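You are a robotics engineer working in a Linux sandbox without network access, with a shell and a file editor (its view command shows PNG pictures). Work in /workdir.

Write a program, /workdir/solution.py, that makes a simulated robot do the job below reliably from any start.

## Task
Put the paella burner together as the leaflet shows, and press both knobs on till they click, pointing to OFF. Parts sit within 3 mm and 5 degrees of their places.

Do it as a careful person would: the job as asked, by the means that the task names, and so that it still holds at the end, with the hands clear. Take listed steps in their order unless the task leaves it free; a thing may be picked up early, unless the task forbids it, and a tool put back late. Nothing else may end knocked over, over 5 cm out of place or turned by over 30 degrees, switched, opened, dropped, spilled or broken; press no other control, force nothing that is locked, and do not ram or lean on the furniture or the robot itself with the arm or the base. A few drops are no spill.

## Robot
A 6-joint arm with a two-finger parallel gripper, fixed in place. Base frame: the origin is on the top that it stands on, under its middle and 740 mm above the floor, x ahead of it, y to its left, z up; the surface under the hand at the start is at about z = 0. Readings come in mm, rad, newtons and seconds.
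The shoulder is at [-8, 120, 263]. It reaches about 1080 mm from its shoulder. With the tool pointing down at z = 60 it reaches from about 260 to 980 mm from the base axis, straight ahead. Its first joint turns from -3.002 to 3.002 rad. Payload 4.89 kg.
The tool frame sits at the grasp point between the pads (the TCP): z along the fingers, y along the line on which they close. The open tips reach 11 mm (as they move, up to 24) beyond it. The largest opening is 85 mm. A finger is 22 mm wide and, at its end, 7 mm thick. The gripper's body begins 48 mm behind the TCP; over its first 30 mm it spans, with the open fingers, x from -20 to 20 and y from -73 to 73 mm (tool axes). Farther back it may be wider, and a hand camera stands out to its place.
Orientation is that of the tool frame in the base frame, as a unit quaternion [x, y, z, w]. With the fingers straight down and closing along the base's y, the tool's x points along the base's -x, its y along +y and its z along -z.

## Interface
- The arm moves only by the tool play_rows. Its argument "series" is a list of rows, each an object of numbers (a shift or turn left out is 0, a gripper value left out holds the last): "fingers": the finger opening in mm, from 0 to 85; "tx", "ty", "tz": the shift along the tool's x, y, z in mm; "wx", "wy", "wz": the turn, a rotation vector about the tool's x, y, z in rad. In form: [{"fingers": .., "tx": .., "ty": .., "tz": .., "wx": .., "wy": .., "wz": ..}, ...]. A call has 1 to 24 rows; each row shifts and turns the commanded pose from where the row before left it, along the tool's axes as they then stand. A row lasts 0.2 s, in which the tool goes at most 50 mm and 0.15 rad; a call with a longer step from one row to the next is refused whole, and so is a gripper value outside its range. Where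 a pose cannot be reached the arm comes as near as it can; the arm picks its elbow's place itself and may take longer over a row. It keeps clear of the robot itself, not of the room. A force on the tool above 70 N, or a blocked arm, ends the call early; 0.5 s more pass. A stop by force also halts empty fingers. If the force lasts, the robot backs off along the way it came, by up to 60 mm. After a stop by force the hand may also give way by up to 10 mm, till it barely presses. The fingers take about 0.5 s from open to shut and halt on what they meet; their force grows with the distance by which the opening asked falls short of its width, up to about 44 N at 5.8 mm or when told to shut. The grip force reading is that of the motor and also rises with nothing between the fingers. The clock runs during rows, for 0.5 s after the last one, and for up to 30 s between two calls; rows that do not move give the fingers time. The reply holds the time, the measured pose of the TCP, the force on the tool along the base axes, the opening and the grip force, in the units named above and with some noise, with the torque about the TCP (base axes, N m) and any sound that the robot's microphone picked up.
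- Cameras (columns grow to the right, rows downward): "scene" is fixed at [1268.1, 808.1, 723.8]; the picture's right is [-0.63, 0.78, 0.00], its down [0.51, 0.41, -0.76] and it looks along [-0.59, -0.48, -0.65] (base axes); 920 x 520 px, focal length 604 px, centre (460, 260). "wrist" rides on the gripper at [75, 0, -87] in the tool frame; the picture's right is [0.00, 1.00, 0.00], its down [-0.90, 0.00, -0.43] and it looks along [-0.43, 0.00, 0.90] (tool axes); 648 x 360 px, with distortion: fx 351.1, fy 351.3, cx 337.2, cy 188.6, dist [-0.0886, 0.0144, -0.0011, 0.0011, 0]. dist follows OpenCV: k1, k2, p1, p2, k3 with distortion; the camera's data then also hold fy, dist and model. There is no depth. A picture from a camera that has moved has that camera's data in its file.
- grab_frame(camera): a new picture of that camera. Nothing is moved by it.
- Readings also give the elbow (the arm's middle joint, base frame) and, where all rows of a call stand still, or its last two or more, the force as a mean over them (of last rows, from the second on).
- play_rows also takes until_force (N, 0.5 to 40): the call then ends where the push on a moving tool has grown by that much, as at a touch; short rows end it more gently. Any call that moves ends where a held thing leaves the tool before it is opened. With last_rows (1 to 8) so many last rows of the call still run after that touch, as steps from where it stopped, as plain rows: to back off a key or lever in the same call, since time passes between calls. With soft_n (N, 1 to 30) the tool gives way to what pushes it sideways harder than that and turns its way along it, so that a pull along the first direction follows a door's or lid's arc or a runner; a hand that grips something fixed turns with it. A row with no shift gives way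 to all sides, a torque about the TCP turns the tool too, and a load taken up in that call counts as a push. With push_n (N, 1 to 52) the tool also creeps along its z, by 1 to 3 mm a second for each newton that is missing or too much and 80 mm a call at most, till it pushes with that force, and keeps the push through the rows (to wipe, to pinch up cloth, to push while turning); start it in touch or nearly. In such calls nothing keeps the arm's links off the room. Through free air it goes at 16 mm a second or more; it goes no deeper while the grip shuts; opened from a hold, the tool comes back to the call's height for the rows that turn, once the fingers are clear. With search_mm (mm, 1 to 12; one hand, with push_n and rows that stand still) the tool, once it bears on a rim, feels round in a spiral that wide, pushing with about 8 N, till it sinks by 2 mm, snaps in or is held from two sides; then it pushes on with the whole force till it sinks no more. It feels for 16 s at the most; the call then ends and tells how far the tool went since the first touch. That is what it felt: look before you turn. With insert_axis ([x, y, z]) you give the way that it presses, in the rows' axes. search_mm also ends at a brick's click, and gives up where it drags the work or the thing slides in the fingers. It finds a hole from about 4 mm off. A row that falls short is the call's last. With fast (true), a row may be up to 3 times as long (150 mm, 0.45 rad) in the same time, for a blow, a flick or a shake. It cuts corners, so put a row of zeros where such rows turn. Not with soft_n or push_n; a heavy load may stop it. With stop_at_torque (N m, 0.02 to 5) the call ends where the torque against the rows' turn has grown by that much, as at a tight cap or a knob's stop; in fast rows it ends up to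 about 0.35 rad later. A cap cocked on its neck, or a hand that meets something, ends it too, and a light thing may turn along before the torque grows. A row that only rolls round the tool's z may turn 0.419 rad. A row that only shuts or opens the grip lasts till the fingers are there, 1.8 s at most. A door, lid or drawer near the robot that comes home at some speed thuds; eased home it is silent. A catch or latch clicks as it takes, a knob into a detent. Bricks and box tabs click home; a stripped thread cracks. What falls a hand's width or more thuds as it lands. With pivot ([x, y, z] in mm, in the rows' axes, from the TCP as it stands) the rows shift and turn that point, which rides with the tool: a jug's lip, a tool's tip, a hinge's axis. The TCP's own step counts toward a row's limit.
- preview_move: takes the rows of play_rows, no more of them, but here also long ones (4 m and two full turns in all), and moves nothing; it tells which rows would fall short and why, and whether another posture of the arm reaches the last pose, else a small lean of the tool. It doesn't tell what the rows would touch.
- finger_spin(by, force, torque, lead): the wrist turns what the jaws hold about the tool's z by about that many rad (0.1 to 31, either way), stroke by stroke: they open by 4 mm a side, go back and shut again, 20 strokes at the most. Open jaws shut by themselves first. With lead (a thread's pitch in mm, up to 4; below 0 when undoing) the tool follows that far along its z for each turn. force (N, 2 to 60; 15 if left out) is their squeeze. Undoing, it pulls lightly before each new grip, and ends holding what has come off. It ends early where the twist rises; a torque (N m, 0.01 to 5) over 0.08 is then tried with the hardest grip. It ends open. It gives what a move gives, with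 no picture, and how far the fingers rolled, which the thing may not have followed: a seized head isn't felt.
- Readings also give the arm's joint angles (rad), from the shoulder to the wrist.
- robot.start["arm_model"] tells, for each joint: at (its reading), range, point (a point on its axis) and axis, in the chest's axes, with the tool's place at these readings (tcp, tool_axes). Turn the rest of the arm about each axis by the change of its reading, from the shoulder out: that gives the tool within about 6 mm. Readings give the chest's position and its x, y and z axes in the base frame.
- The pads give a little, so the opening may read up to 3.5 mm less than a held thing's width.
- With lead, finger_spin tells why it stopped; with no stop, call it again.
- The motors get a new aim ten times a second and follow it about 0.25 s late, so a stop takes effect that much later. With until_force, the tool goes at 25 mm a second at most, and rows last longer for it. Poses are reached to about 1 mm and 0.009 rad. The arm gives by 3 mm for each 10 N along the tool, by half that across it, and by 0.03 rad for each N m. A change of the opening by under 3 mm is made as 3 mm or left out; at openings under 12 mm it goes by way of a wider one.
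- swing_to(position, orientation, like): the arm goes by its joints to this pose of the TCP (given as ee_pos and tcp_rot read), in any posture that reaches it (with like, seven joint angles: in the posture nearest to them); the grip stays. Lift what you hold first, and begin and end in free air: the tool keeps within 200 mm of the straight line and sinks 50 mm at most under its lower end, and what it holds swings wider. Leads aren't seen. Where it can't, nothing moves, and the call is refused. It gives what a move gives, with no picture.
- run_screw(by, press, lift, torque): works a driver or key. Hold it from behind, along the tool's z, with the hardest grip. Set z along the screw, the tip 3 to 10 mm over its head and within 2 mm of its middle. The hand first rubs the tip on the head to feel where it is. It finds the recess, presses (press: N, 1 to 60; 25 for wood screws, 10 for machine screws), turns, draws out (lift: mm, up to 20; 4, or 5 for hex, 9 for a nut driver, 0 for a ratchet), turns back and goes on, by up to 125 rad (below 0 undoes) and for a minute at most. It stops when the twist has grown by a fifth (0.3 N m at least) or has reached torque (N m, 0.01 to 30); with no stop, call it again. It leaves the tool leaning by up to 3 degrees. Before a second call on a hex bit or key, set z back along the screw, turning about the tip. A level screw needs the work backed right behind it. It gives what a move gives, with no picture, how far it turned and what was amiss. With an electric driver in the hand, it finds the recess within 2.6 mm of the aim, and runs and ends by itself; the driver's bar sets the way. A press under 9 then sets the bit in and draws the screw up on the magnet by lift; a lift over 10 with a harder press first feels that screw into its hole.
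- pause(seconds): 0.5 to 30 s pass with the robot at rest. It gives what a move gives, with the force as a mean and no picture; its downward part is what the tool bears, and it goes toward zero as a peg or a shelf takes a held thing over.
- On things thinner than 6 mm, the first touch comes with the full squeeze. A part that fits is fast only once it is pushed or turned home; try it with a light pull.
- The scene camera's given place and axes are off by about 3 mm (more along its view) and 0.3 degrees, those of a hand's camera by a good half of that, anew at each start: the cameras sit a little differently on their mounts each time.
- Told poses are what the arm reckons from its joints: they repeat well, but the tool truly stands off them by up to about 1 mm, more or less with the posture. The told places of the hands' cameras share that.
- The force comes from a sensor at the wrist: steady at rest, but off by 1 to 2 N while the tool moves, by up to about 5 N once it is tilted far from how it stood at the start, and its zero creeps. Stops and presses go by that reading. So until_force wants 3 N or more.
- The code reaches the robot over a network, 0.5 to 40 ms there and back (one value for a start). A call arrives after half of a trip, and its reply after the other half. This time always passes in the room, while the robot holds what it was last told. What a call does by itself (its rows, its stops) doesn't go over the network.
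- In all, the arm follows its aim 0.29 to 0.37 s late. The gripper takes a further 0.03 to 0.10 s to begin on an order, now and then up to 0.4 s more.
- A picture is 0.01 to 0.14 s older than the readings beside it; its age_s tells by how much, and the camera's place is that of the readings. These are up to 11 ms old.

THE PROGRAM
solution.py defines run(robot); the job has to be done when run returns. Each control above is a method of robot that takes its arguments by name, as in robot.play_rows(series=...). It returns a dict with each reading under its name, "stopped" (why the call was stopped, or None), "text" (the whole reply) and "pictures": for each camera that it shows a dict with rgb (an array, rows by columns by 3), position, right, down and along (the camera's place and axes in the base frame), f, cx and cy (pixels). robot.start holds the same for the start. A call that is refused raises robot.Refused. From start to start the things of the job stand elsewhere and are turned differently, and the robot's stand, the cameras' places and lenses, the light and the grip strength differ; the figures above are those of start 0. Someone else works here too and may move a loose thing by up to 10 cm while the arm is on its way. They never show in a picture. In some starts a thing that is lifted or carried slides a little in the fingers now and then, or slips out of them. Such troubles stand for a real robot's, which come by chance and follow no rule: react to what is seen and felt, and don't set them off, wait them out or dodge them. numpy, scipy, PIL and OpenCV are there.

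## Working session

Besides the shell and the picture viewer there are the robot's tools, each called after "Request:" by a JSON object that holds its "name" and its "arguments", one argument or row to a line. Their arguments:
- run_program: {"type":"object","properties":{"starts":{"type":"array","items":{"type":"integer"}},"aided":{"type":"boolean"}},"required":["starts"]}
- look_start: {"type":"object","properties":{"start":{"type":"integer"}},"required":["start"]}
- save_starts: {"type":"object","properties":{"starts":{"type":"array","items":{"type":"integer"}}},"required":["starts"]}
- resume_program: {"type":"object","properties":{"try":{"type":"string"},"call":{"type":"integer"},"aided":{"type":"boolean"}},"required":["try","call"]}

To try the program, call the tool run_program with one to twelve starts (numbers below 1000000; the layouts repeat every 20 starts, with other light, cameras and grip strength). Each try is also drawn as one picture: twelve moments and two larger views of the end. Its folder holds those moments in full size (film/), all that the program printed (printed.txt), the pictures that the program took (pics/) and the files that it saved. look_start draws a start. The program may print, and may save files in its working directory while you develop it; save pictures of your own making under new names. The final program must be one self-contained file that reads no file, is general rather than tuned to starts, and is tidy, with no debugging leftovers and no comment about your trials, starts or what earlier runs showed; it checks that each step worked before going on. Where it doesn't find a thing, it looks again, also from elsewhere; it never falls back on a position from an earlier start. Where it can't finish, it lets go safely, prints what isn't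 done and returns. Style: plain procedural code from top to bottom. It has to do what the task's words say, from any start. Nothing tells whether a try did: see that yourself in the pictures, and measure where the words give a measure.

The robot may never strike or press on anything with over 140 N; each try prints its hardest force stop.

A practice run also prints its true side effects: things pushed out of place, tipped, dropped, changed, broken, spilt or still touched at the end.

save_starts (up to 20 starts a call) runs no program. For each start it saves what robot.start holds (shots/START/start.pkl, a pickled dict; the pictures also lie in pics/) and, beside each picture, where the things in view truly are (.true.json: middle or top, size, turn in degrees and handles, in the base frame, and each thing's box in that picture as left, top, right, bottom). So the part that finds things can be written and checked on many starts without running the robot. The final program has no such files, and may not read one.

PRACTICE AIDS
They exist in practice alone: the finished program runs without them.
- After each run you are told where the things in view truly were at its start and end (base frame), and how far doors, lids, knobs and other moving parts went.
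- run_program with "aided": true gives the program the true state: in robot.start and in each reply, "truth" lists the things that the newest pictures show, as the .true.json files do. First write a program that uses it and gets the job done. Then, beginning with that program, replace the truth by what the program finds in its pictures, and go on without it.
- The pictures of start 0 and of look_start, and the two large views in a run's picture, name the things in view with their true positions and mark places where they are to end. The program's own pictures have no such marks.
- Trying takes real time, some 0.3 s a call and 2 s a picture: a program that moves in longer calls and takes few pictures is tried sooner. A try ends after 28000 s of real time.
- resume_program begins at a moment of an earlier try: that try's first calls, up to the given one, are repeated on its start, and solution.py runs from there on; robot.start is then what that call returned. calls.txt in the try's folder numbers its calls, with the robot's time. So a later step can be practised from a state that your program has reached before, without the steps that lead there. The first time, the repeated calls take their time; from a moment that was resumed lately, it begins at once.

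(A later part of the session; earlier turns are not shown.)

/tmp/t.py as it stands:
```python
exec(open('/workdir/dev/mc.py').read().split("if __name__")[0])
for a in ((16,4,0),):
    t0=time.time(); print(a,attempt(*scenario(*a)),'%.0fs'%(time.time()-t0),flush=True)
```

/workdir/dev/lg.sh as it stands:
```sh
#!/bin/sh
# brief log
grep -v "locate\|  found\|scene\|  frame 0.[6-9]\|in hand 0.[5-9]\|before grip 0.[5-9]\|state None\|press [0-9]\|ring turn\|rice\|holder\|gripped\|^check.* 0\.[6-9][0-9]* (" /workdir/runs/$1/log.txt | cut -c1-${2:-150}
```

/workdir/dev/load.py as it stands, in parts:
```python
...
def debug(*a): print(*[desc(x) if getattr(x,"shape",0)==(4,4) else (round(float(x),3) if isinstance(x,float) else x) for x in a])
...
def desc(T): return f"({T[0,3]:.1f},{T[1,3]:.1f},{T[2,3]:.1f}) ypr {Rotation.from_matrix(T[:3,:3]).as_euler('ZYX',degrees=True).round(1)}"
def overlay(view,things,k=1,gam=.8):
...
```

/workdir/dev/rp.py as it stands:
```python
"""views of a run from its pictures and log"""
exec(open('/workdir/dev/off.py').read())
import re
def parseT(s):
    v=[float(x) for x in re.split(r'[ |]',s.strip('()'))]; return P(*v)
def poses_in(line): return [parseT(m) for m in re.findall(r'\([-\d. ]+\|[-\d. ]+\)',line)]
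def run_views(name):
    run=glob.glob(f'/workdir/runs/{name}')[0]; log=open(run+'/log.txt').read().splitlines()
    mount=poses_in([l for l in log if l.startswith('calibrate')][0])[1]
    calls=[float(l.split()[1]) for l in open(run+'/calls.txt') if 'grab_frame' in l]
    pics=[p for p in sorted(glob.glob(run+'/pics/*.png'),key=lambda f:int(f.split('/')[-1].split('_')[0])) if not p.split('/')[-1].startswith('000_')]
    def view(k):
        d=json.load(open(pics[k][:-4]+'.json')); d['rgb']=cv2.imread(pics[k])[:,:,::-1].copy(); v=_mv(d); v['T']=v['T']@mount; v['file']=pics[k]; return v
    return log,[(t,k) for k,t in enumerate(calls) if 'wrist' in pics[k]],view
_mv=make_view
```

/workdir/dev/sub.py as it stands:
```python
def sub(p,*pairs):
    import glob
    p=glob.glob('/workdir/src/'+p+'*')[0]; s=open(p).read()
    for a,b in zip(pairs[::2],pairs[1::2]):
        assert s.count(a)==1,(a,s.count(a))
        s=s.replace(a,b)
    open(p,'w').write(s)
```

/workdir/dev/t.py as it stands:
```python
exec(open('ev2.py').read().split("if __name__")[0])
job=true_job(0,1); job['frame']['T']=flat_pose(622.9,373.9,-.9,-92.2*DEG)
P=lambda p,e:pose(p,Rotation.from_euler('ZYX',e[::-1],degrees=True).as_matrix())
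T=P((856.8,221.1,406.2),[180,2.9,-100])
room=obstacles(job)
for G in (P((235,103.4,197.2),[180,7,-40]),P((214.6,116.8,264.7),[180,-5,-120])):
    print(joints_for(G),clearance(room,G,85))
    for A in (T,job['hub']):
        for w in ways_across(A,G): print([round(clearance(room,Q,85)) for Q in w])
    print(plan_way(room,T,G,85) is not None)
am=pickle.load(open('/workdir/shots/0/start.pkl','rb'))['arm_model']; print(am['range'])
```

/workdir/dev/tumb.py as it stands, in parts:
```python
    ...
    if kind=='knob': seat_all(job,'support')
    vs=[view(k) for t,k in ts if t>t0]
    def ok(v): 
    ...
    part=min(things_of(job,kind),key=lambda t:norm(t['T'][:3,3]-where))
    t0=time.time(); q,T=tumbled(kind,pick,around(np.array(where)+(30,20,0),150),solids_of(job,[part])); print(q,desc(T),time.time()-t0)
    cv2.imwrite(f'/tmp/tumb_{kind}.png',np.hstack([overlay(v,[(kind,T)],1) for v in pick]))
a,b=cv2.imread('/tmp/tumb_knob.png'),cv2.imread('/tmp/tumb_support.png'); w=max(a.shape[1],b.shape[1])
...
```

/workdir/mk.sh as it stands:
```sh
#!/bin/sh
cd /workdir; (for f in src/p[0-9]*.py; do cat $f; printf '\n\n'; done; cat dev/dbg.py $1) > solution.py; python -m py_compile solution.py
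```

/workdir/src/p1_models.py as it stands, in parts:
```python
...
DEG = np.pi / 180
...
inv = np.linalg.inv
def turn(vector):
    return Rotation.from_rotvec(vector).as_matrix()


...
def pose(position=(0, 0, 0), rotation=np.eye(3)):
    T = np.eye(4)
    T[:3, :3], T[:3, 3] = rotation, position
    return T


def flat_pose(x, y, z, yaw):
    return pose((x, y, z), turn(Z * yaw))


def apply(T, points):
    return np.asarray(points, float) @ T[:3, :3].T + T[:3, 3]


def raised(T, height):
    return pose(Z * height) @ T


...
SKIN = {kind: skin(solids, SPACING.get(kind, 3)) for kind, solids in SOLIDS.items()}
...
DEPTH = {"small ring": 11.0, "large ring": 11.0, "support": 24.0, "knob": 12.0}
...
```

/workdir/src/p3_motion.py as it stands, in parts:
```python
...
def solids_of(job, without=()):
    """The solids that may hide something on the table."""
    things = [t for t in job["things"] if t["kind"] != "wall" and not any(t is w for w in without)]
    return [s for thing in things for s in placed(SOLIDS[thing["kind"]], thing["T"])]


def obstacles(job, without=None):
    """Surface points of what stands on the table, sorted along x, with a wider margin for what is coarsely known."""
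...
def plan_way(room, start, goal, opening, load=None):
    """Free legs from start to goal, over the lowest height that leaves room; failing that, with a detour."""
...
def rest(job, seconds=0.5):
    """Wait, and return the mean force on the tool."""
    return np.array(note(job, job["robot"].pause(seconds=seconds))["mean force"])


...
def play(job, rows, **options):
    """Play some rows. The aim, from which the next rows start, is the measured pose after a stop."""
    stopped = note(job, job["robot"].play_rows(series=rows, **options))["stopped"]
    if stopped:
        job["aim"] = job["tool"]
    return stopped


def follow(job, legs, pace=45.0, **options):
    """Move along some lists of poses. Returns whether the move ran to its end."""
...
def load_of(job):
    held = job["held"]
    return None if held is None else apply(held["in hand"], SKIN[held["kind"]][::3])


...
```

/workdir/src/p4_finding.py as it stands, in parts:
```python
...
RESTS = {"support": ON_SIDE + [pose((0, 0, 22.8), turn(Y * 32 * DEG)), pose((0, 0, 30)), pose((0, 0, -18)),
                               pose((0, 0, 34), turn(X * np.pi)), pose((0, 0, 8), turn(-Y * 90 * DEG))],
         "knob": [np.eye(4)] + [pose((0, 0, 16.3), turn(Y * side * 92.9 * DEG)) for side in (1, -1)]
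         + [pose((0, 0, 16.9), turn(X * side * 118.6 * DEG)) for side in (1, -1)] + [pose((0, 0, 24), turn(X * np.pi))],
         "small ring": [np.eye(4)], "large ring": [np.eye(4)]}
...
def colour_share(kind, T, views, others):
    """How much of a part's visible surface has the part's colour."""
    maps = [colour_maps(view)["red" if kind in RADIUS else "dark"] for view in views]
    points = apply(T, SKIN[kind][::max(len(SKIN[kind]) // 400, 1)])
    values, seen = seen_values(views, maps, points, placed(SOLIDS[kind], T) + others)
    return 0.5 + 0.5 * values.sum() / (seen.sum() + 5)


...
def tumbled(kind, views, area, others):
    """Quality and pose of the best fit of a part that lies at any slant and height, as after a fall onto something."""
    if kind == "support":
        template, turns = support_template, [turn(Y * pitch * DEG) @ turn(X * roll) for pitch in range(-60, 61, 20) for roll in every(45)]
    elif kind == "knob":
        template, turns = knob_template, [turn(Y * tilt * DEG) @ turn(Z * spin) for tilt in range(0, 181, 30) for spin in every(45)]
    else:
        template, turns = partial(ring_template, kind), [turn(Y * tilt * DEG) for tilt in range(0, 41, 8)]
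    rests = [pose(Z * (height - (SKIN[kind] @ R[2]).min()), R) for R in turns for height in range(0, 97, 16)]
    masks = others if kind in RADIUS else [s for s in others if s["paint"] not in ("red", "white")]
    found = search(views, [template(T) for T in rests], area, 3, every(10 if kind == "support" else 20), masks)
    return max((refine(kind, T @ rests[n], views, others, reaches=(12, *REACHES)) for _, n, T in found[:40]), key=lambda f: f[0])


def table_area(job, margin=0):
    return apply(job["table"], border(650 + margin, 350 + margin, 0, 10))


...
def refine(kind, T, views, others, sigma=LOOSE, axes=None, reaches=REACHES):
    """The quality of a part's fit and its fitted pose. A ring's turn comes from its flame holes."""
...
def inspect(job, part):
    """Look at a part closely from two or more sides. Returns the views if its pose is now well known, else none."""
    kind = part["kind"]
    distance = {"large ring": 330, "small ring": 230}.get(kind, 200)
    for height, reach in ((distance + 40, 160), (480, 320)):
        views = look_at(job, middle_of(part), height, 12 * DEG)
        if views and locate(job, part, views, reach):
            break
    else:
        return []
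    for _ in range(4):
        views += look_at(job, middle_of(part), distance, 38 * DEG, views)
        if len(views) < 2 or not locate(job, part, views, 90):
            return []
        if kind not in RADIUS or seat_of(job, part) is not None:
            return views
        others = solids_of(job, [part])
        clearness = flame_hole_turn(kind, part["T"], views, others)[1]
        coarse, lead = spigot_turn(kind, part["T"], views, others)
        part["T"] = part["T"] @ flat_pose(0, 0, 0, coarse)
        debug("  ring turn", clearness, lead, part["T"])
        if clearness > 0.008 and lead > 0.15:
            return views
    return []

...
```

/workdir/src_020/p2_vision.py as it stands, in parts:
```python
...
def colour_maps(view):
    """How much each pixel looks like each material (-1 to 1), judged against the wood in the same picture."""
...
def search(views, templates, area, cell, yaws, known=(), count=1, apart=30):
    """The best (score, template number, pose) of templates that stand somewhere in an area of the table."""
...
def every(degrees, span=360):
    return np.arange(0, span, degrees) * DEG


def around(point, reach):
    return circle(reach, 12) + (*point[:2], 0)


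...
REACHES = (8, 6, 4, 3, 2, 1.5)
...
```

View /tmp/a.png

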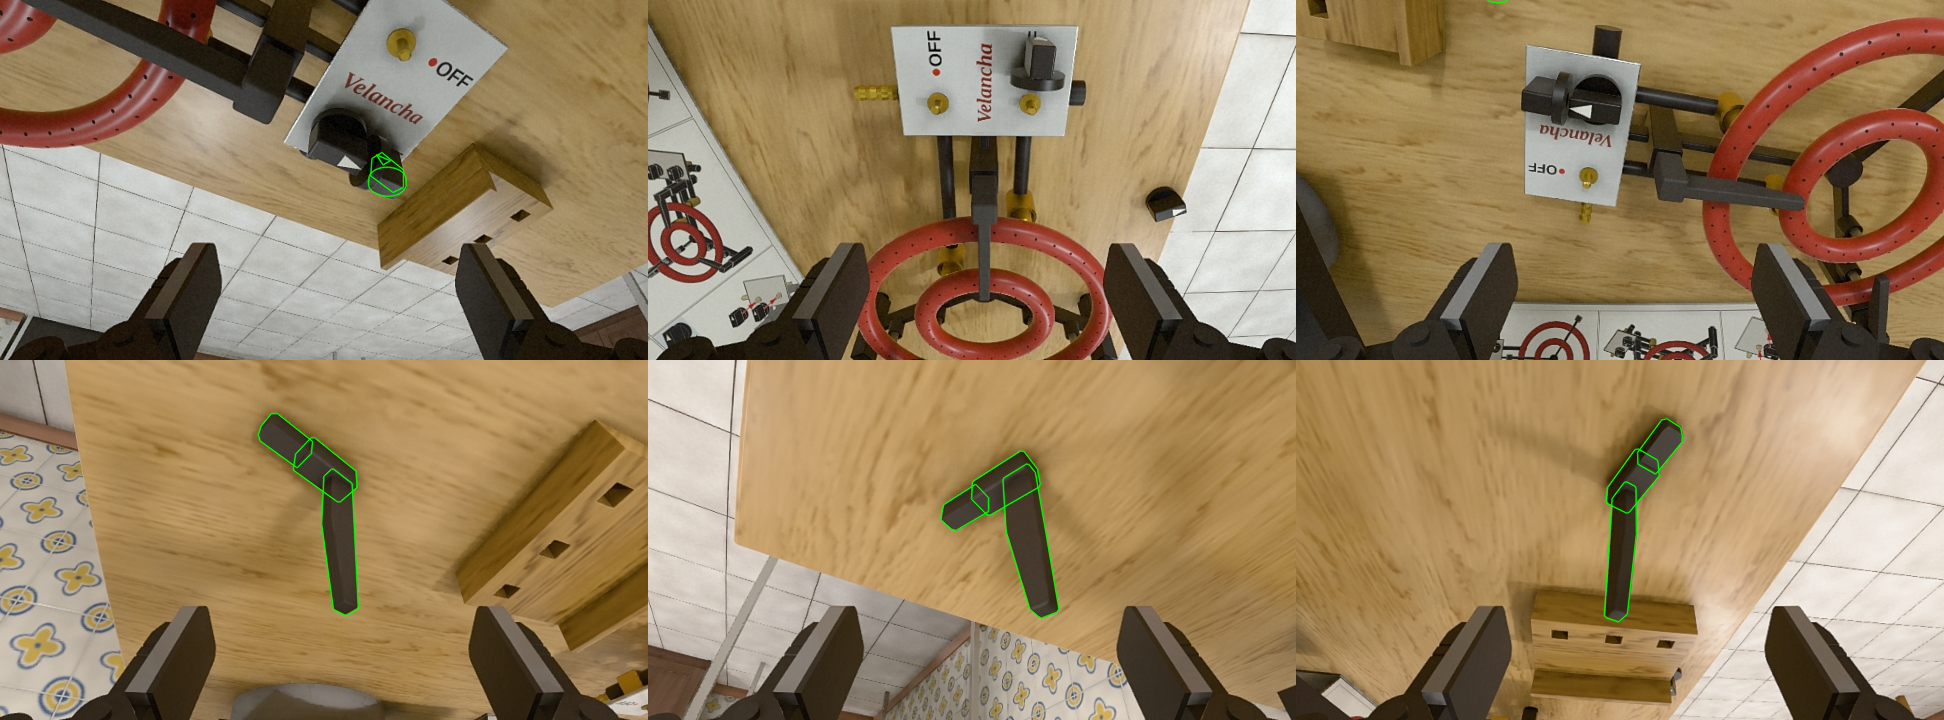

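```bash
cd /workdir && export OMP_NUM_THREADS=1 OPENBLAS_NUM_THREADS=1; grep "^== knob\|state 0\|state 1\|lowered" runs/019_start10/log.txt | tail -22 | cut -c1-120 | head -14; sed -i "s/vs=\[view(k) for t,k in ts if t>t0\]/vs=[view(k) for t,k in ts if t>t0 and (kind=='support' or t<float(sys.argv[1]))]/" dev/tumb.py; python dev/tumb.py 800; cat /tmp/m1.txt
```

```text
  lowered (-0.5 -1.3 3.0|-0.3 0.2 -0.0) [2.74 2.91 3.34] [3.27 3.03 0.19]
  state 0 [(0.5 -0.6 0.8|0.2 -0.5 0.1)]
  lowered (-0.4 -0.3 5.0|-0.1 0.3 0.1) [4.49 5.24 5.46] [1.03 -0.63 0.54]
  state 0 [(0.0 0.4 -0.2|0.1 -0.0 -0.1)]
  lowered (-0.1 -0.3 24.1|0.1 -0.0 -0.1) [24.1] [0.22 -0.94 0.27]
  lowered (0.1 0.6 10.2|0.2 0.2 -0.0) [10.2] [0.14 -1.57 -0.16]
  state 0 [(0.5 1.2 -0.4|1.4 2.5 -0.0)]
  lowered (-0.6 0.4 4.6|0.3 0.1 0.1) [4.6] [-0.1 -1.28 1.13]
  state 1 [(0.9 -1.3 -0.3|-1.4 2.5 0.1)]
== knob 550 (307.8 275.9 -1.6|0.5 -0.1 14.1)
== knob 620 (495.6 28.2 -1.0|-0.0 -0.1 120.1)
  lowered (0.1 -0.5 6.4|-0.1 0.2 -0.2) [6.41] [0.1 -1.3 0.45]
== knob 713 (394.9 216.7 73.2|-0.2 0.3 179.8)
== knob 772 (517.1 366.5 0.5|0.3 3.2 109.4)
019_start10 8 [213, 470]
0.3731339767049359 (365.8,211.8,81.8) ypr [-156.7   39.5  136. ] 3.6790823936462402
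019_start6 86 [182, 182, 191]
0.8022668878560592 (412.7,124.7,6.7) ypr [-171.4  -89.9 -121.4] 8.186977624893188
1 1 knob (318.2,333.3,16.9) ypr [ -28.     0.  -118.6] 60>58>39>21>7 83s
```

View /tmp/tumb_knob.png

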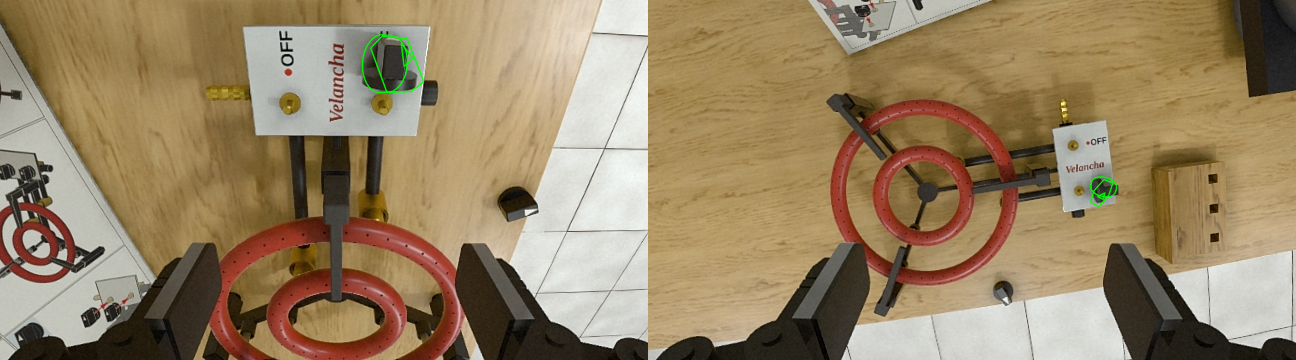

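```bash
cd /workdir && export OMP_NUM_THREADS=1 OPENBLAS_NUM_THREADS=1; cat > /tmp/e.py <<'EOF'
exec(open('dev/sub.py').read())
sub('p4','''    found = search(views, [template(T) for T in rests], area, 3, every(10 if kind == "support" else 20), masks)
    return max((refine(kind, T @ rests[n], views, others, reaches=(12, *REACHES)) for _, n, T in found[:40]), key=lambda f: f[0])
''','''    templates, best = [template(T) for T in rests], (-1, None)
    for cell, step, count in ((3, 10 if kind == "support" else 20, 1), (1.5, 15, 3)):
        found = [f for k in range(count) for f in search(views, templates, area, cell, every(step, 360 / count) + k * 2 * np.pi / count, masks)[:40]]
        best = max([best] + [refine(kind, T @ rests[n], views, others, reaches=(12, *REACHES)) for _, n, T in found], key=lambda f: f[0])
        if best[0] > 0.65:
            break
        area = around(best[1][:3, 3], 25)
    return best
''')
EOF
python /tmp/e.py; python dev/tumb.py 800; cat /tmp/m1.txt
```

```text
019_start10 8 [213, 470]
0.4739673772487716 (375.8,217.3,83.7) ypr [-142.6  -42.   144.7] 12.904258728027344
019_start6 86 [182, 182, 191]
0.8022668878560592 (412.7,124.7,6.7) ypr [-171.4  -89.9 -121.4] 8.790474653244019
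1 1 knob (318.2,333.3,16.9) ypr [ -28.     0.  -118.6] 60>58>39>21>7 83s
```

View /tmp/tumb_knob.png

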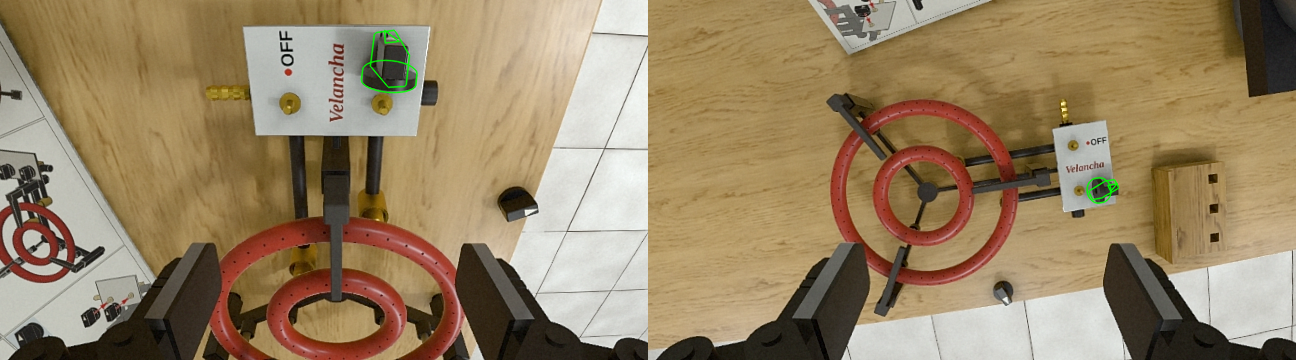

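```bash
cd /workdir && export OMP_NUM_THREADS=1 OPENBLAS_NUM_THREADS=1; python - <<'EOF'
s=open('/workdir/dev/tumb.py').read()
s=s.split("    t0=time.time(); q,T")[0]+'''    others=solids_of(job,[part]); res=[]
    for n in (1,2):
      for yaw in (0,180):
        for x in (375,385,395):
            T0=flat_pose(x,214,65.5,yaw*DEG)@RESTS['knob'][n]
            q,T=refine(kind,T0,pick,others); res.append((q,T)); print(n,yaw,x,round(q,2),round(colour_share(kind,T,pick,others),2),desc(T))
    T=max(res,key=lambda r:r[0])[1]
    cv2.imwrite('/tmp/a.png',np.hstack([overlay(pick[0],[(kind,T)],4)[:600,1200:1900],cv2.resize(((colour_maps(pick[0])['dark']+1)*127).astype('uint8')[:150,300:475,None].repeat(3,2),None,fx=4,fy=4)]))
    break
'''
open('/tmp/t.py','w').write(s)
EOF
python /tmp/t.py 800
```

```text
019_start10 8 [213, 470]
1 0 375 0.24 0.65 (373.1,217.7,82.7) ypr [39.7 73.  42. ]
1 0 385 0.1 0.41 (378.9,214.3,85.0) ypr [139.6  80.  143.2]
1 0 395 0.03 0.16 (397.5,212.0,78.3) ypr [122.4  80.8 123.1]
1 180 375 0.77 0.94 (377.0,217.8,81.3) ypr [-43.7  88.9 137.8]
1 180 385 0.34 0.84 (381.2,213.9,92.5) ypr [-111.7   78.6   65.4]
1 180 395 0.07 0.55 (392.5,215.1,81.9) ypr [-22.4  75.2 147.3]
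2 0 375 0.7 0.95 (377.0,217.8,81.3) ypr [ 128.   -88.9 -129.5]
2 0 385 0.29 0.82 (381.2,213.2,92.4) ypr [ 66.4 -78.9 -65.5]
2 0 395 0.14 0.62 (389.9,215.1,83.5) ypr [ 129.4  -81.3 -115.5]
2 180 375 0.25 0.66 (373.6,217.8,81.8) ypr [-144.2  -72.8  -38.1]
2 180 385 0.0 0.2 (385.0,214.0,81.8) ypr [ -0.  -87.1 180. ]
2 180 395 0.03 0.17 (397.5,212.0,78.3) ypr [ -57.6  -80.8 -123.1]
```

View /tmp/a.png

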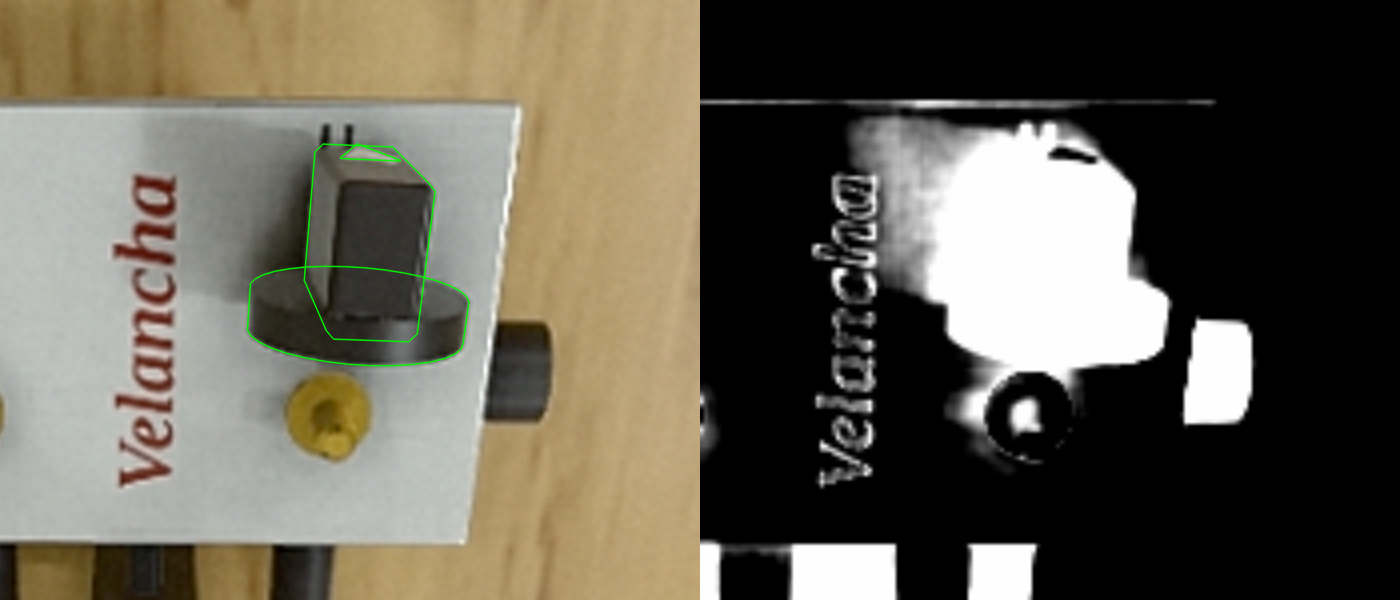

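```bash
cd /workdir && export OMP_NUM_THREADS=1 OPENBLAS_NUM_THREADS=1; python - <<'EOF'
p='/workdir/src/p4_finding.py'; s=open(p).read()
a=s.index("    templates, best = [template(T)"); b=s.index("def table_area")
s=s[:a]+'''    found = search(views, [template(T) for T in rests], area, 3, every(10 if kind == "support" else 20), masks)
    fits = [refine(kind, T @ rests[n], views, others, reaches=(12, *REACHES)) for _, n, T in found[:40]]
    centre = SKIN[kind].mean(0)
    place = apply(max(fits, key=lambda f: f[0])[1], centre)
    for R in [turn(Z * yaw) @ rest[:3, :3] for rest in RESTS[kind] for yaw in every(30)]:
        fits.append(refine(kind, pose(place - R @ centre, R), views, others, reaches=(12, *REACHES)))
    return max(fits, key=lambda f: f[0])


'''+s[b:]
s=s.replace('''    return []

def find_fallen''','''    return []


def find_fallen''')
open(p,'w').write(s)
EOF
python dev/tumb.py 800; cat /tmp/m1.txt
cat > dev/x_drop.py <<'EOF'


_take, _line_up = take, line_up
_dropped = set()


def _drop(job, part):
    _dropped.add(part["kind"])
    debug("!!! DROP", part["kind"], part["T"])
    play(job, [{"fingers": job["opening"] + 14}])
    job["held"] = None
    rest(job)


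def _mode(job):
    return int(job["mount"][0, 3] * 1e5) % 3


def take(job, part, move):
    held = _take(job, part, move)
    if held and part["kind"] in ("knob", "support") and part["kind"] not in _dropped:
        chance = np.random.default_rng(int(job["time"] * 10))
        if chance.random() < 0.65:
            goal = raised(move["target"], DEPTH[part["kind"]] + 35) @ inv(part["in hand"])
            way = plan_way(obstacles(job, part), job["aim"], goal, job["opening"], load_of(job))
            if way:
                n = int(chance.random() * len(way[1]))
                follow(job, [way[0], way[1][:n + 1]], 32)
            _drop(job, part)
            return False
    return held
EOF
./mk.sh dev/x_drop.py
```

```text
019_start10 8 [213, 470]
0.7701787775353307 (377.0,217.9,81.3) ypr [-46.3  88.9 135.3] 8.113206148147583
019_start6 86 [182, 182, 191]
0.8076166544520809 (412.8,124.7,6.8) ypr [-145.4  -89.9 -147.3] 18.81598448753357
1 1 knob (318.2,333.3,16.9) ypr [ -28.     0.  -118.6] 60>58>39>21>7 83s
```

Request:
{"name": "run_program", "arguments": {
  "starts": [21,22,24,26,27,28,29,32,33,35,36,39]
}}

```text
start 21: the program ran to its end; ended at 987 s after 598 calls; force stops 0; side effects: none; picture: runs/023_start21/film.png
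truly, at the start (base frame, mm): burner frame middle [524.0, 212.0, 43.0], turned 175.0 degrees; small burner ring middle [229.0, 111.0, 20.0], turned -178.0 degrees; large burner ring middle [902.0, 266.0, 20.0], turned -143.0 degrees; pan support middle [223.0, 360.0, 35.0], turned -180.0 degrees; pan support middle [68.0, 379.0, 7.0], turned 1.0 degrees; pan support middle [71.0, 249.0, 6.0], turned 85.0 degrees; gas knob middle [678.0, 412.0, 12.0], turned -160.0 degrees; gas knob middle [302.0, 407.0, 12.0], turned -94.0 degrees; leaflet middle [468.0, -104.0, 133.0], turned -172.0 degrees
truly, at the end (base frame, mm): burner frame middle [539.0, 220.0, 43.0], turned 170.0 degrees; small burner ring middle [618.0, 206.0, 76.0], turned 170.0 degrees; large burner ring middle [618.0, 207.0, 76.0], turned 170.0 degrees; pan support middle [656.0, 103.0, 89.0], turned -70.0 degrees; pan support middle [509.0, 226.0, 89.0], turned 170.0 degrees; pan support middle [689.0, 292.0, 89.0], turned 50.0 degrees; gas knob middle [416.0, 210.0, 80.0], turned 170.0 degrees; gas knob middle [426.0, 270.0, 80.0], turned 171.0 degrees; leaflet middle [468.0, -104.0, 133.0], turned -172.0 degrees
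The burner is assembled.

start 22: the program ran to its end; ended at 1113 s after 608 calls; force stops 0; side effects: paellero support on the floor; picture: runs/023_start22/film.png
truly, at the start (base frame, mm): burner frame middle [527.0, 199.0, 43.0], turned 177.0 degrees; small burner ring middle [226.0, 142.0, 20.0], turned -160.0 degrees; large burner ring middle [909.0, 219.0, 20.0], turned 120.0 degrees; pan support middle [60.0, 337.0, 6.0], turned 137.0 degrees; pan support middle [269.0, 399.0, 7.0], turned 169.0 degrees; pan support middle [247.0, 269.0, 35.0], turned -178.0 degrees; gas knob middle [598.0, 392.0, 12.0], turned -58.0 degrees; gas knob middle [348.0, 389.0, 12.0], turned 132.0 degrees; support holder middle [237.0, 314.0, 27.0], turned -178.0 degrees
truly, at the end (base frame, mm): burner frame middle [527.0, 199.0, 43.0], turned 177.0 degrees; small burner ring middle [607.0, 194.0, 76.0], turned 177.0 degrees; large burner ring middle [606.0, 194.0, 76.0], turned 177.0 degrees; pan support middle [667.0, 287.0, 89.0], turned 57.0 degrees; pan support middle [-492.0, 441.0, -734.0], turned 28.0 degrees; pan support middle [656.0, 95.0, 89.0], turned -63.0 degrees; gas knob middle [598.0, 392.0, 12.0], turned -58.0 degrees; gas knob middle [348.0, 389.0, 12.0], turned 132.0 degrees; support holder middle [237.0, 314.0, 27.0], turned -179.0 degrees
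Not fitted: 1 support(s), 2 knob(s)

start 24: the program ran to its end; ended at 788 s after 424 calls; force stops 0; side effects: none; picture: runs/023_start24/film.png
truly, at the start (base frame, mm): burner frame middle [548.0, 212.0, 43.0], turned -176.0 degrees; small burner ring middle [270.0, 128.0, 20.0], turned -165.0 degrees; large burner ring middle [891.0, 198.0, 20.0], turned -176.0 degrees; pan support middle [220.0, 413.0, 6.0], turned 152.0 degrees; pan support middle [223.0, 315.0, 35.0], turned 180.0 degrees; pan support middle [119.0, 207.0, 6.0], turned -117.0 degrees; gas knob middle [320.0, 280.0, 12.0], turned -111.0 degrees; gas knob middle [602.0, 412.0, 12.0], turned -167.0 degrees; support holder middle [215.0, 315.0, 27.0], turned -180.0 degrees
truly, at the end (base frame, mm): burner frame middle [548.0, 212.0, 43.0], turned -176.0 degrees; small burner ring middle [628.0, 217.0, 76.0], turned -176.0 degrees; large burner ring middle [627.0, 217.0, 76.0], turned -176.0 degrees; pan support middle [676.0, 317.0, 89.0], turned 64.0 degrees; pan support middle [517.0, 210.0, 89.0], turned -176.0 degrees; pan support middle [284.0, 311.0, 18.0], turned -46.0 degrees; gas knob middle [281.0, 271.0, 12.0], turned -98.0 degrees; gas knob middle [602.0, 412.0, 12.0], turned -167.0 degrees; support holder middle [215.0, 314.0, 27.0], turned -180.0 degrees
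Not fitted: 1 support(s), 2 knob(s)

start 26: the program ran to its end; ended at 886 s after 523 calls; force stops 0; side effects: none; picture: runs/023_start26/film.png
truly, at the start (base frame, mm): burner frame middle [328.0, -383.0, 42.0], turned 90.0 degrees; small burner ring middle [227.0, -99.0, 20.0], turned 122.0 degrees; large burner ring middle [305.0, -819.0, 20.0], turned 132.0 degrees; pan support middle [474.0, 60.0, 6.0], turned 79.0 degrees; pan support middle [406.0, 30.0, 6.0], turned 96.0 degrees; pan support middle [361.0, 6.0, 6.0], turned 137.0 degrees; gas knob middle [360.0, -165.0, 12.0], turned -137.0 degrees; gas knob middle [493.0, -151.0, 12.0], turned 113.0 degrees; leaflet middle [-2.0, -471.0, 133.0], turned 94.0 degrees
truly, at the end (base frame, mm): burner frame middle [328.0, -383.0, 42.0], turned 90.0 degrees; small burner ring middle [327.0, -463.0, 76.0], turned 89.0 degrees; large burner ring middle [328.0, -463.0, 76.0], turned 90.0 degrees; pan support middle [423.0, -519.0, 89.0], turned -30.0 degrees; pan support middle [231.0, -517.0, 89.0], turned -150.0 degrees; pan support middle [328.0, -352.0, 89.0], turned 90.0 degrees; gas knob middle [298.0, -263.0, 80.0], turned 90.0 degrees; gas knob middle [358.0, -263.0, 80.0], turned 89.0 degrees; leaflet middle [-2.0, -471.0, 133.0], turned 94.0 degrees
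The burner is assembled.

start 27: the simulator could not run this start; take another

start 28: the program ran to its end; ended at 1364 s after 787 calls; force stops 0; side effects: paellero support on the floor; picture: runs/023_start28/film.png
truly, at the start (base frame, mm): burner frame middle [515.0, 285.0, 43.0], turned 180.0 degrees; small burner ring middle [220.0, 182.0, 20.0], turned -148.0 degrees; large burner ring middle [873.0, 281.0, 20.0], turned -128.0 degrees; pan support middle [251.0, 418.0, 34.0], turned 138.0 degrees; pan support middle [99.0, 340.0, 7.0], turned -24.0 degrees; pan support middle [240.0, 320.0, 35.0], turned -178.0 degrees; gas knob middle [485.0, 481.0, 12.0], turned -46.0 degrees; gas knob middle [61.0, 420.0, 12.0], turned -94.0 degrees; support holder middle [230.0, 364.0, 27.0], turned -178.0 degrees; leaflet middle [520.0, -70.0, 133.0], turned 177.0 degrees
truly, at the end (base frame, mm): burner frame middle [515.0, 285.0, 43.0], turned 180.0 degrees; small burner ring middle [595.0, 286.0, 76.0], turned -180.0 degrees; large burner ring middle [595.0, 285.0, 76.0], turned 180.0 degrees; pan support middle [572.0, 597.0, -711.0], turned 71.0 degrees; pan support middle [484.0, 285.0, 89.0], turned 180.0 degrees; pan support middle [651.0, 382.0, 90.0], turned 60.0 degrees; gas knob middle [485.0, 481.0, 12.0], turned -46.0 degrees; gas knob middle [61.0, 420.0, 12.0], turned -94.0 degrees; support holder middle [230.0, 364.0, 27.0], turned -178.0 degrees; leaflet middle [520.0, -70.0, 133.0], turned 177.0 degrees
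Not fitted: 1 support(s), 2 knob(s)

start 29: the program ran to its end; ended at 708 s after 457 calls; force stops 0; side effects: none; picture: runs/023_start29/film.png
truly, at the start (base frame, mm): burner frame middle [553.0, 216.0, 43.0], turned 176.0 degrees; small burner ring middle [271.0, 142.0, 20.0], turned -147.0 degrees; large burner ring middle [975.0, 194.0, 20.0], turned 22.0 degrees; pan support middle [85.0, 373.0, 6.0], turned 162.0 degrees; pan support middle [229.0, 316.0, 35.0], turned 177.0 degrees; pan support middle [339.0, 405.0, 6.0], turned 0.0 degrees; gas knob middle [495.0, 408.0, 12.0], turned -94.0 degrees; gas knob middle [423.0, 419.0, 12.0], turned 87.0 degrees; support holder middle [220.0, 316.0, 27.0], turned 177.0 degrees
truly, at the end (base frame, mm): burner frame middle [553.0, 216.0, 43.0], turned 176.0 degrees; small burner ring middle [634.0, 211.0, 76.0], turned 176.0 degrees; large burner ring middle [633.0, 211.0, 76.0], turned 176.0 degrees; pan support middle [682.0, 111.0, 89.0], turned -64.0 degrees; pan support middle [522.0, 218.0, 89.0], turned 176.0 degrees; pan support middle [695.0, 303.0, 89.0], turned 56.0 degrees; gas knob middle [435.0, 254.0, 80.0], turned 176.0 degrees; gas knob middle [431.0, 194.0, 80.0], turned 176.0 degrees; support holder middle [220.0, 316.0, 27.0], turned 177.0 degrees
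The burner is assembled.

start 32: the program ran to its end; ended at 733 s after 451 calls; force stops 0; side effects: none; picture: runs/023_start32/film.png
truly, at the start (base frame, mm): burner frame middle [561.0, 216.0, 43.0], turned -179.0 degrees; small burner ring middle [243.0, 162.0, 20.0], turned -141.0 degrees; large burner ring middle [922.0, 201.0, 20.0], turned -113.0 degrees; pan support middle [256.0, 396.0, 6.0], turned 117.0 degrees; pan support middle [126.0, 371.0, 6.0], turned -132.0 degrees; pan support middle [203.0, 296.0, 35.0], turned -177.0 degrees; gas knob middle [386.0, 353.0, 12.0], turned -130.0 degrees; gas knob middle [483.0, 415.0, 12.0], turned 11.0 degrees; support holder middle [192.0, 341.0, 27.0], turned -177.0 degrees
truly, at the end (base frame, mm): burner frame middle [561.0, 216.0, 43.0], turned -179.0 degrees; small burner ring middle [641.0, 218.0, 76.0], turned -180.0 degrees; large burner ring middle [640.0, 218.0, 76.0], turned -179.0 degrees; pan support middle [256.0, 396.0, 6.0], turned 117.0 degrees; pan support middle [530.0, 216.0, 89.0], turned -179.0 degrees; pan support middle [695.0, 314.0, 89.0], turned 61.0 degrees; gas knob middle [386.0, 353.0, 12.0], turned -130.0 degrees; gas knob middle [483.0, 415.0, 12.0], turned 11.0 degrees; support holder middle [192.0, 341.0, 27.0], turned -177.0 degrees
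Not fitted: 1 support(s), 2 knob(s)

start 33: the program ran to its end; ended at 2012 s after 1087 calls; force stops 0; side effects: paellero support on the floor; picture: runs/023_start33/film.png
truly, at the start (base frame, mm): burner frame middle [535.0, 260.0, 43.0], turned 178.0 degrees; small burner ring middle [252.0, 109.0, 20.0], turned -124.0 degrees; large burner ring middle [899.0, 218.0, 20.0], turned 152.0 degrees; pan support middle [193.0, 395.0, 6.0], turned 149.0 degrees; pan support middle [223.0, 315.0, 35.0], turned 180.0 degrees; pan support middle [66.0, 233.0, 7.0], turned -26.0 degrees; gas knob middle [323.0, 371.0, 12.0], turned 153.0 degrees; gas knob middle [85.0, 322.0, 12.0], turned -125.0 degrees; support holder middle [215.0, 315.0, 27.0], turned -180.0 degrees
truly, at the end (base frame, mm): burner frame middle [535.0, 260.0, 43.0], turned 178.0 degrees; small burner ring middle [615.0, 256.0, 76.0], turned 177.0 degrees; large burner ring middle [615.0, 257.0, 76.0], turned 178.0 degrees; pan support middle [674.0, 350.0, 89.0], turned 58.0 degrees; pan support middle [666.0, 158.0, 89.0], turned -62.0 degrees; gas knob middle [318.0, 364.0, 12.0], turned -130.0 degrees; gas knob middle [85.0, 322.0, 12.0], turned -125.0 degrees; support holder middle [214.0, 314.0, 27.0], turned -179.0 degrees
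Not fitted: 1 support(s), 2 knob(s)

start 35: the program ran to its end; ended at 884 s after 555 calls; force stops 0; side effects: none; picture: runs/023_start35/film.png
truly, at the start (base frame, mm): burner frame middle [333.0, -462.0, 42.0], turned 90.0 degrees; small burner ring middle [235.0, -99.0, 20.0], turned 104.0 degrees; large burner ring middle [214.0, -824.0, 20.0], turned 99.0 degrees; pan support middle [438.0, -194.0, 6.0], turned -52.0 degrees; pan support middle [390.0, 19.0, 6.0], turned -3.0 degrees; pan support middle [498.0, -177.0, 6.0], turned -18.0 degrees; gas knob middle [519.0, -382.0, 12.0], turned -133.0 degrees; gas knob middle [486.0, 34.0, 12.0], turned 160.0 degrees; support holder middle [415.0, -115.0, 27.0], turned 90.0 degrees; leaflet middle [61.0, -446.0, 133.0], turned 89.0 degrees
truly, at the end (base frame, mm): burner frame middle [333.0, -462.0, 42.0], turned 90.0 degrees; small burner ring middle [334.0, -541.0, 76.0], turned 90.0 degrees; large burner ring middle [334.0, -541.0, 76.0], turned 90.0 degrees; pan support middle [430.0, -596.0, 89.0], turned -30.0 degrees; pan support middle [238.0, -597.0, 89.0], turned -150.0 degrees; pan support middle [332.0, -431.0, 89.0], turned 90.0 degrees; gas knob middle [302.0, -342.0, 80.0], turned 91.0 degrees; gas knob middle [362.0, -341.0, 80.0], turned 91.0 degrees; support holder middle [415.0, -115.0, 27.0], turned 90.0 degrees; leaflet middle [61.0, -446.0, 133.0], turned 89.0 degrees
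The burner is assembled.

start 36: the program ran to its end; ended at 1233 s after 766 calls; force stops 0; side effects: none; picture: runs/023_start36/film.png
truly, at the start (base frame, mm): burner frame middle [309.0, -395.0, 43.0], turned 87.0 degrees; small burner ring middle [200.0, -121.0, 20.0], turned 89.0 degrees; large burner ring middle [314.0, -785.0, 20.0], turned -89.0 degrees; pan support middle [509.0, 27.0, 6.0], turned 69.0 degrees; pan support middle [362.0, 68.0, 7.0], turned -13.0 degrees; pan support middle [364.0, -52.0, 35.0], turned 89.0 degrees; gas knob middle [492.0, -165.0, 12.0], turned 149.0 degrees; gas knob middle [506.0, -323.0, 12.0], turned 137.0 degrees; support holder middle [409.0, -44.0, 27.0], turned 89.0 degrees
truly, at the end (base frame, mm): burner frame middle [309.0, -395.0, 43.0], turned 87.0 degrees; small burner ring middle [306.0, -475.0, 76.0], turned 87.0 degrees; large burner ring middle [305.0, -474.0, 76.0], turned 87.0 degrees; pan support middle [207.0, -525.0, 89.0], turned -153.0 degrees; pan support middle [311.0, -364.0, 89.0], turned 87.0 degrees; pan support middle [398.0, -535.0, 89.0], turned -33.0 degrees; gas knob middle [286.0, -273.0, 80.0], turned 86.0 degrees; gas knob middle [346.0, -276.0, 80.0], turned 87.0 degrees; support holder middle [408.0, -44.0, 27.0], turned 90.0 degrees
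The burner is assembled.

start 39: the program ran to its end; ended at 960 s after 590 calls; force stops 1, the hardest at 70 N; side effects: none; picture: runs/023_start39/film.png
truly, at the start (base frame, mm): burner frame middle [553.0, 224.0, 43.0], turned -178.0 degrees; small burner ring middle [210.0, 106.0, 20.0], turned -179.0 degrees; large burner ring middle [953.0, 153.0, 20.0], turned -114.0 degrees; pan support middle [387.0, 421.0, 6.0], turned 1.0 degrees; pan support middle [180.0, 401.0, 6.0], turned 138.0 degrees; pan support middle [223.0, 270.0, 35.0], turned 180.0 degrees; gas knob middle [323.0, 294.0, 12.0], turned -142.0 degrees; gas knob middle [306.0, 378.0, 12.0], turned 165.0 degrees; leaflet middle [564.0, -79.0, 133.0], turned -179.0 degrees
truly, at the end (base frame, mm): burner frame middle [553.0, 224.0, 43.0], turned -178.0 degrees; small burner ring middle [633.0, 228.0, 76.0], turned -178.0 degrees; large burner ring middle [632.0, 227.0, 76.0], turned -178.0 degrees; pan support middle [522.0, 224.0, 89.0], turned -178.0 degrees; pan support middle [684.0, 325.0, 89.0], turned 62.0 degrees; pan support middle [692.0, 134.0, 89.0], turned -58.0 degrees; gas knob middle [434.0, 190.0, 80.0], turned -178.0 degrees; gas knob middle [431.0, 250.0, 80.0], turned -178.0 degrees; leaflet middle [564.0, -79.0, 133.0], turned -179.0 degrees
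The burner is assembled.
```

```bash
cd /workdir; cat /tmp/m1.txt; grep "DROP" runs/023_*/log.txt | cut -c1-120; echo; dev/lg.sh 023_start32 170 | sed -n '/^== support/,$p' | head -50; grep -B3 -A3 "70 N" runs/023_start39/log.txt | cut -c1-200
```

```text
1 1 knob (318.2,333.3,16.9) ypr [ -28.     0.  -118.6] 60>58>39>21>7 83s
15 1 knob (433.2,-406.3,16.9) ypr [ 42.4  -0.  118.6] P>54>36>18>4 37s
3 2 knob (677.9,-326.0,16.9) ypr [ -49.8    0.  -118.6] 57>38>19>4 87s
5 2 knob (131.7,276.8,16.3) ypr [-131.3   87.1  180. ] FAIL takes=0 1s
8 2 knob (114.0,401.1,16.9) ypr [-144.5    0.  -118.6] 41>23>4 92s
10 2 knob (606.0,328.5,16.9) ypr [-106.1    0.  -118.6] P>53>47>29>16>1 148s
13 2 knob (370.9,399.7,16.9) ypr [  -6.6    0.  -118.6] 42>24>4 53s
19 2 knob (360.7,202.2,16.3) ypr [113.6  87.1 180. ] P>31>15>1 81s
2 3 knob (671.4,391.0,16.3) ypr [ -91.5  -87.1 -180. ] 33>15>1 50s
7 3 knob (406.9,-297.5,16.9) ypr [ 43.2   0.  118.6] 58>40>22>4 93s
8 3 knob (525.8,424.0,16.9) ypr [ 26.6   0.  118.6] 55>36>18>4 107s
14 3 knob (439.8,339.7,24.0) ypr [ 96.1   0.  180. ] 36>18>4 83s
15 3 knob (483.0,-305.8,24.0) ypr [-105.2    0.  -180. ] 37>18>4 56s
58 of 59
runs/023_start21/log.txt:!!! DROP support (256.0 290.4 146.1|3.0 23.2 163.6)
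runs/023_start21/log.txt:!!! DROP knob (345.2 358.2 101.4|0.3 0.6 -128.6)
runs/023_start22/log.txt:!!! DROP support (279.2 366.4 97.1|3.0 26.0 -7.6)
runs/023_start24/log.txt:!!! DROP support (357.4 223.6 131.4|-17.1 22.0 12.1)
runs/023_start26/log.txt:!!! DROP support (418.6 -233.2 130.6|-49.9 43.5 -7.5)
runs/023_start26/log.txt:!!! DROP knob (425.7 -208.0 103.6|0.2 -0.0 101.1)
runs/023_start28/log.txt:!!! DROP support (284.5 441.2 99.0|1.2 -5.7 -53.2)
runs/023_start29/log.txt:!!! DROP support (660.8 346.9 134.7|-12.5 10.1 -128.2)
runs/023_start29/log.txt:!!! DROP knob (423.9 404.3 94.0|0.1 -0.6 92.8)
runs/023_start32/log.txt:!!! DROP support (297.1 268.8 120.9|-41.5 23.9 24.0)
runs/023_start33/log.txt:!!! DROP support (273.2 352.5 117.7|-59.2 33.0 -24.6)
runs/023_start35/log.txt:!!! DROP support (425.9 -331.1 132.6|-69.0 -30.9 121.2)
runs/023_start35/log.txt:!!! DROP knob (469.3 -21.1 96.3|0.2 -0.2 150.2)
runs/023_start36/log.txt:!!! DROP support (282.5 -340.3 139.1|-22.2 -38.2 91.4)
runs/023_start36/log.txt:!!! DROP knob (424.7 -298.3 103.3|-0.1 0.1 112.0)
runs/023_start39/log.txt:!!! DROP support (704.3 359.6 130.1|1.4 3.0 -117.2)

== support 233 (236.5 428.0 8.0|-91.3 2.7 -62.8)
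  move None
  push None
== support 243 (236.0 427.7 8.1|-89.1 -3.1 -63.3)
  move None
  push None
== support 252 (106.6 338.8 6.9|-91.2 2.4 48.2)
  move [0 8.24 2 16 32 32 9 (95.1 350.2 26.9|-175.8 40.2 140.8) (492.9 215.9 84.2|-0.1 -0.1 0.9)]
!!! DROP support (297.1 268.8 120.9|-41.5 23.9 24.0)
      ~ 288 thud None [1.1 -0.2 0.7]
== support 289 (297.1 268.9 120.8|-41.5 23.9 23.4)
  move [None 27 3.4 15.8 23.8 31.8 0 (302.8 337.5 27.0|-179.4 17.4 -137.4) (281.1 138.4 7.5|90.0 2.9 150.0)]
  before grip 0.423 (0.1 0.1 -0.2|-0.0 0.1 0.0)
    slipped 0.872 0.06 (-0.0 -0.3 1.6|-0.0 -0.6 0.0) 16
      ~ 339 None stopped in row 11: the force on the tool changed by as much as was ask [1.2 0.4 -1]
  laid (0.3 -1.0 0.5|-0.1 0.0 0.1)
== support 345 (281.1 139.0 6.5|89.9 2.8 150.0)
  move [0 8.51 2 16 32 32 11 (287.9 151.9 26.4|-175.9 -39.9 -122.7) (492.9 215.9 84.2|-0.1 -0.1 0.9)]
      ~ 379 thud stopped in row 5: the held thing left the tool; the commanded pose is  [0.8 0.2 0.5]
== support 379 (167.0 294.4 29.0|0.3 -0.6 3.2)
  move [2 1.28 0 16 32 32 0 (167.6 295.0 61.5|179.8 0.0 -176.8) (715.9 349.2 84.6|0.2 0.0 -119.1)]
    slipped 0.726 0.06 (-0.0 0.4 5.3|-0.0 -0.0 0.0) 16
      ~ 426 None stopped in row 13: the force on the tool changed by as much as was ask [0.8 0 0.5]
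  lowered (-0.2 0.5 19.0|0.1 0.1 -0.2) [19] [0.97 -0.19 0.46]
      ~ 435 None stopped in row 1: it sank and bears again, or is held from two sides;  [0.1 -0.4 1]
  felt (3.3 0.3 -4.5|-0.3 -1.1 0.2) [0.33 -0.4 0.91]
== support 441 (714.3 346.1 80.1|-0.1 -1.1 -118.9)
  state 2 [(0.4 -0.6 0.9|-1.3 2.9 0.1)]
== support 450 (285.6 138.7 131.9|89.4 5.0 148.6)
  move [0 8.37 2 16 32 32 11 (290.3 148.9 26.7|-175.6 -39.6 -121.3) (492.8 216.0 84.2|-0.1 -0.1 0.9)]
      ~ 494 thud stopped in row 11: the held thing left the tool; the commanded pose is [0.6 0.2 -0.2]
== support 494 (356.7 155.6 140.9|72.8 37.2 109.7)
  move [None 25.6 4.7 58 74 74 0 (344.5 108.8 22.9|179.7 -22.1 -114.4) (287.1 54.9 7.5|-90.0 2.9 0.0)]
      ~ 548 None stopped in row 9: the force on the tool changed by as much as was aske [0.8 -0.1 7.9]
  laid (0.6 -0.5 0.1|0.3 0.1 0.2)
== support 553 (287.7 55.0 8.0|-89.7 3.1 -0.1)
  move [0 8.61 2 16 32 32 9 (288.8 69.7 26.2|-176.4 40.1 92.2) (492.8 216.0 84.2|-0.1 -0.1 0.9)]
  lowered (-0.4 0.5 11.1|0.4 -0.2 -0.0) [11.1] [1.38 1.57 6.58]
== support 604 (492.4 216.4 95.3|0.4 -0.3 0.8)
  state 0 [(0.2 0.3 1.4|-0.3 3.2 -0.2)]
== support 614 (235.1 427.7 7.1|-87.6 0.6 -64.2)
  move None
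  push None
== support 623 (235.4 428.6 7.4|-89.6 2.9 -62.8)
  move None
  push None
== support 632 (235.7 429.0 7.5|-89.5 2.9 -62.9)
  move None
  push None
== support 645 (235.3 428.7 7.6|-90.1 3.0 -62.9)
  state None []
  move [None 26.3 4.7 58 74 74 0 (257.8 127.1 21.9|179.7 -22.8 150.2) (251.6 125.0 7.5|-90.0 2.9 -30.0)]
  before grip 0.695 (0.0 -0.0 0.0|0.0 0.0 -0.0)
      ~ 591 None stopped in row 1: the force on the tool passed its limit at 70 N (the  [1.7 0.2 -0.6]
  gripped (-0.1 0.2 -0.4|-0.2 0.1 0.2) 58 1
    in hand 0 0 (0.0 0.0 -0.0|-0.0 0.0 -0.0) 57.7
    in hand 0.162 0 (4.8 -0.0 0.0|-0.0 0.3 0.0) 57.7
```

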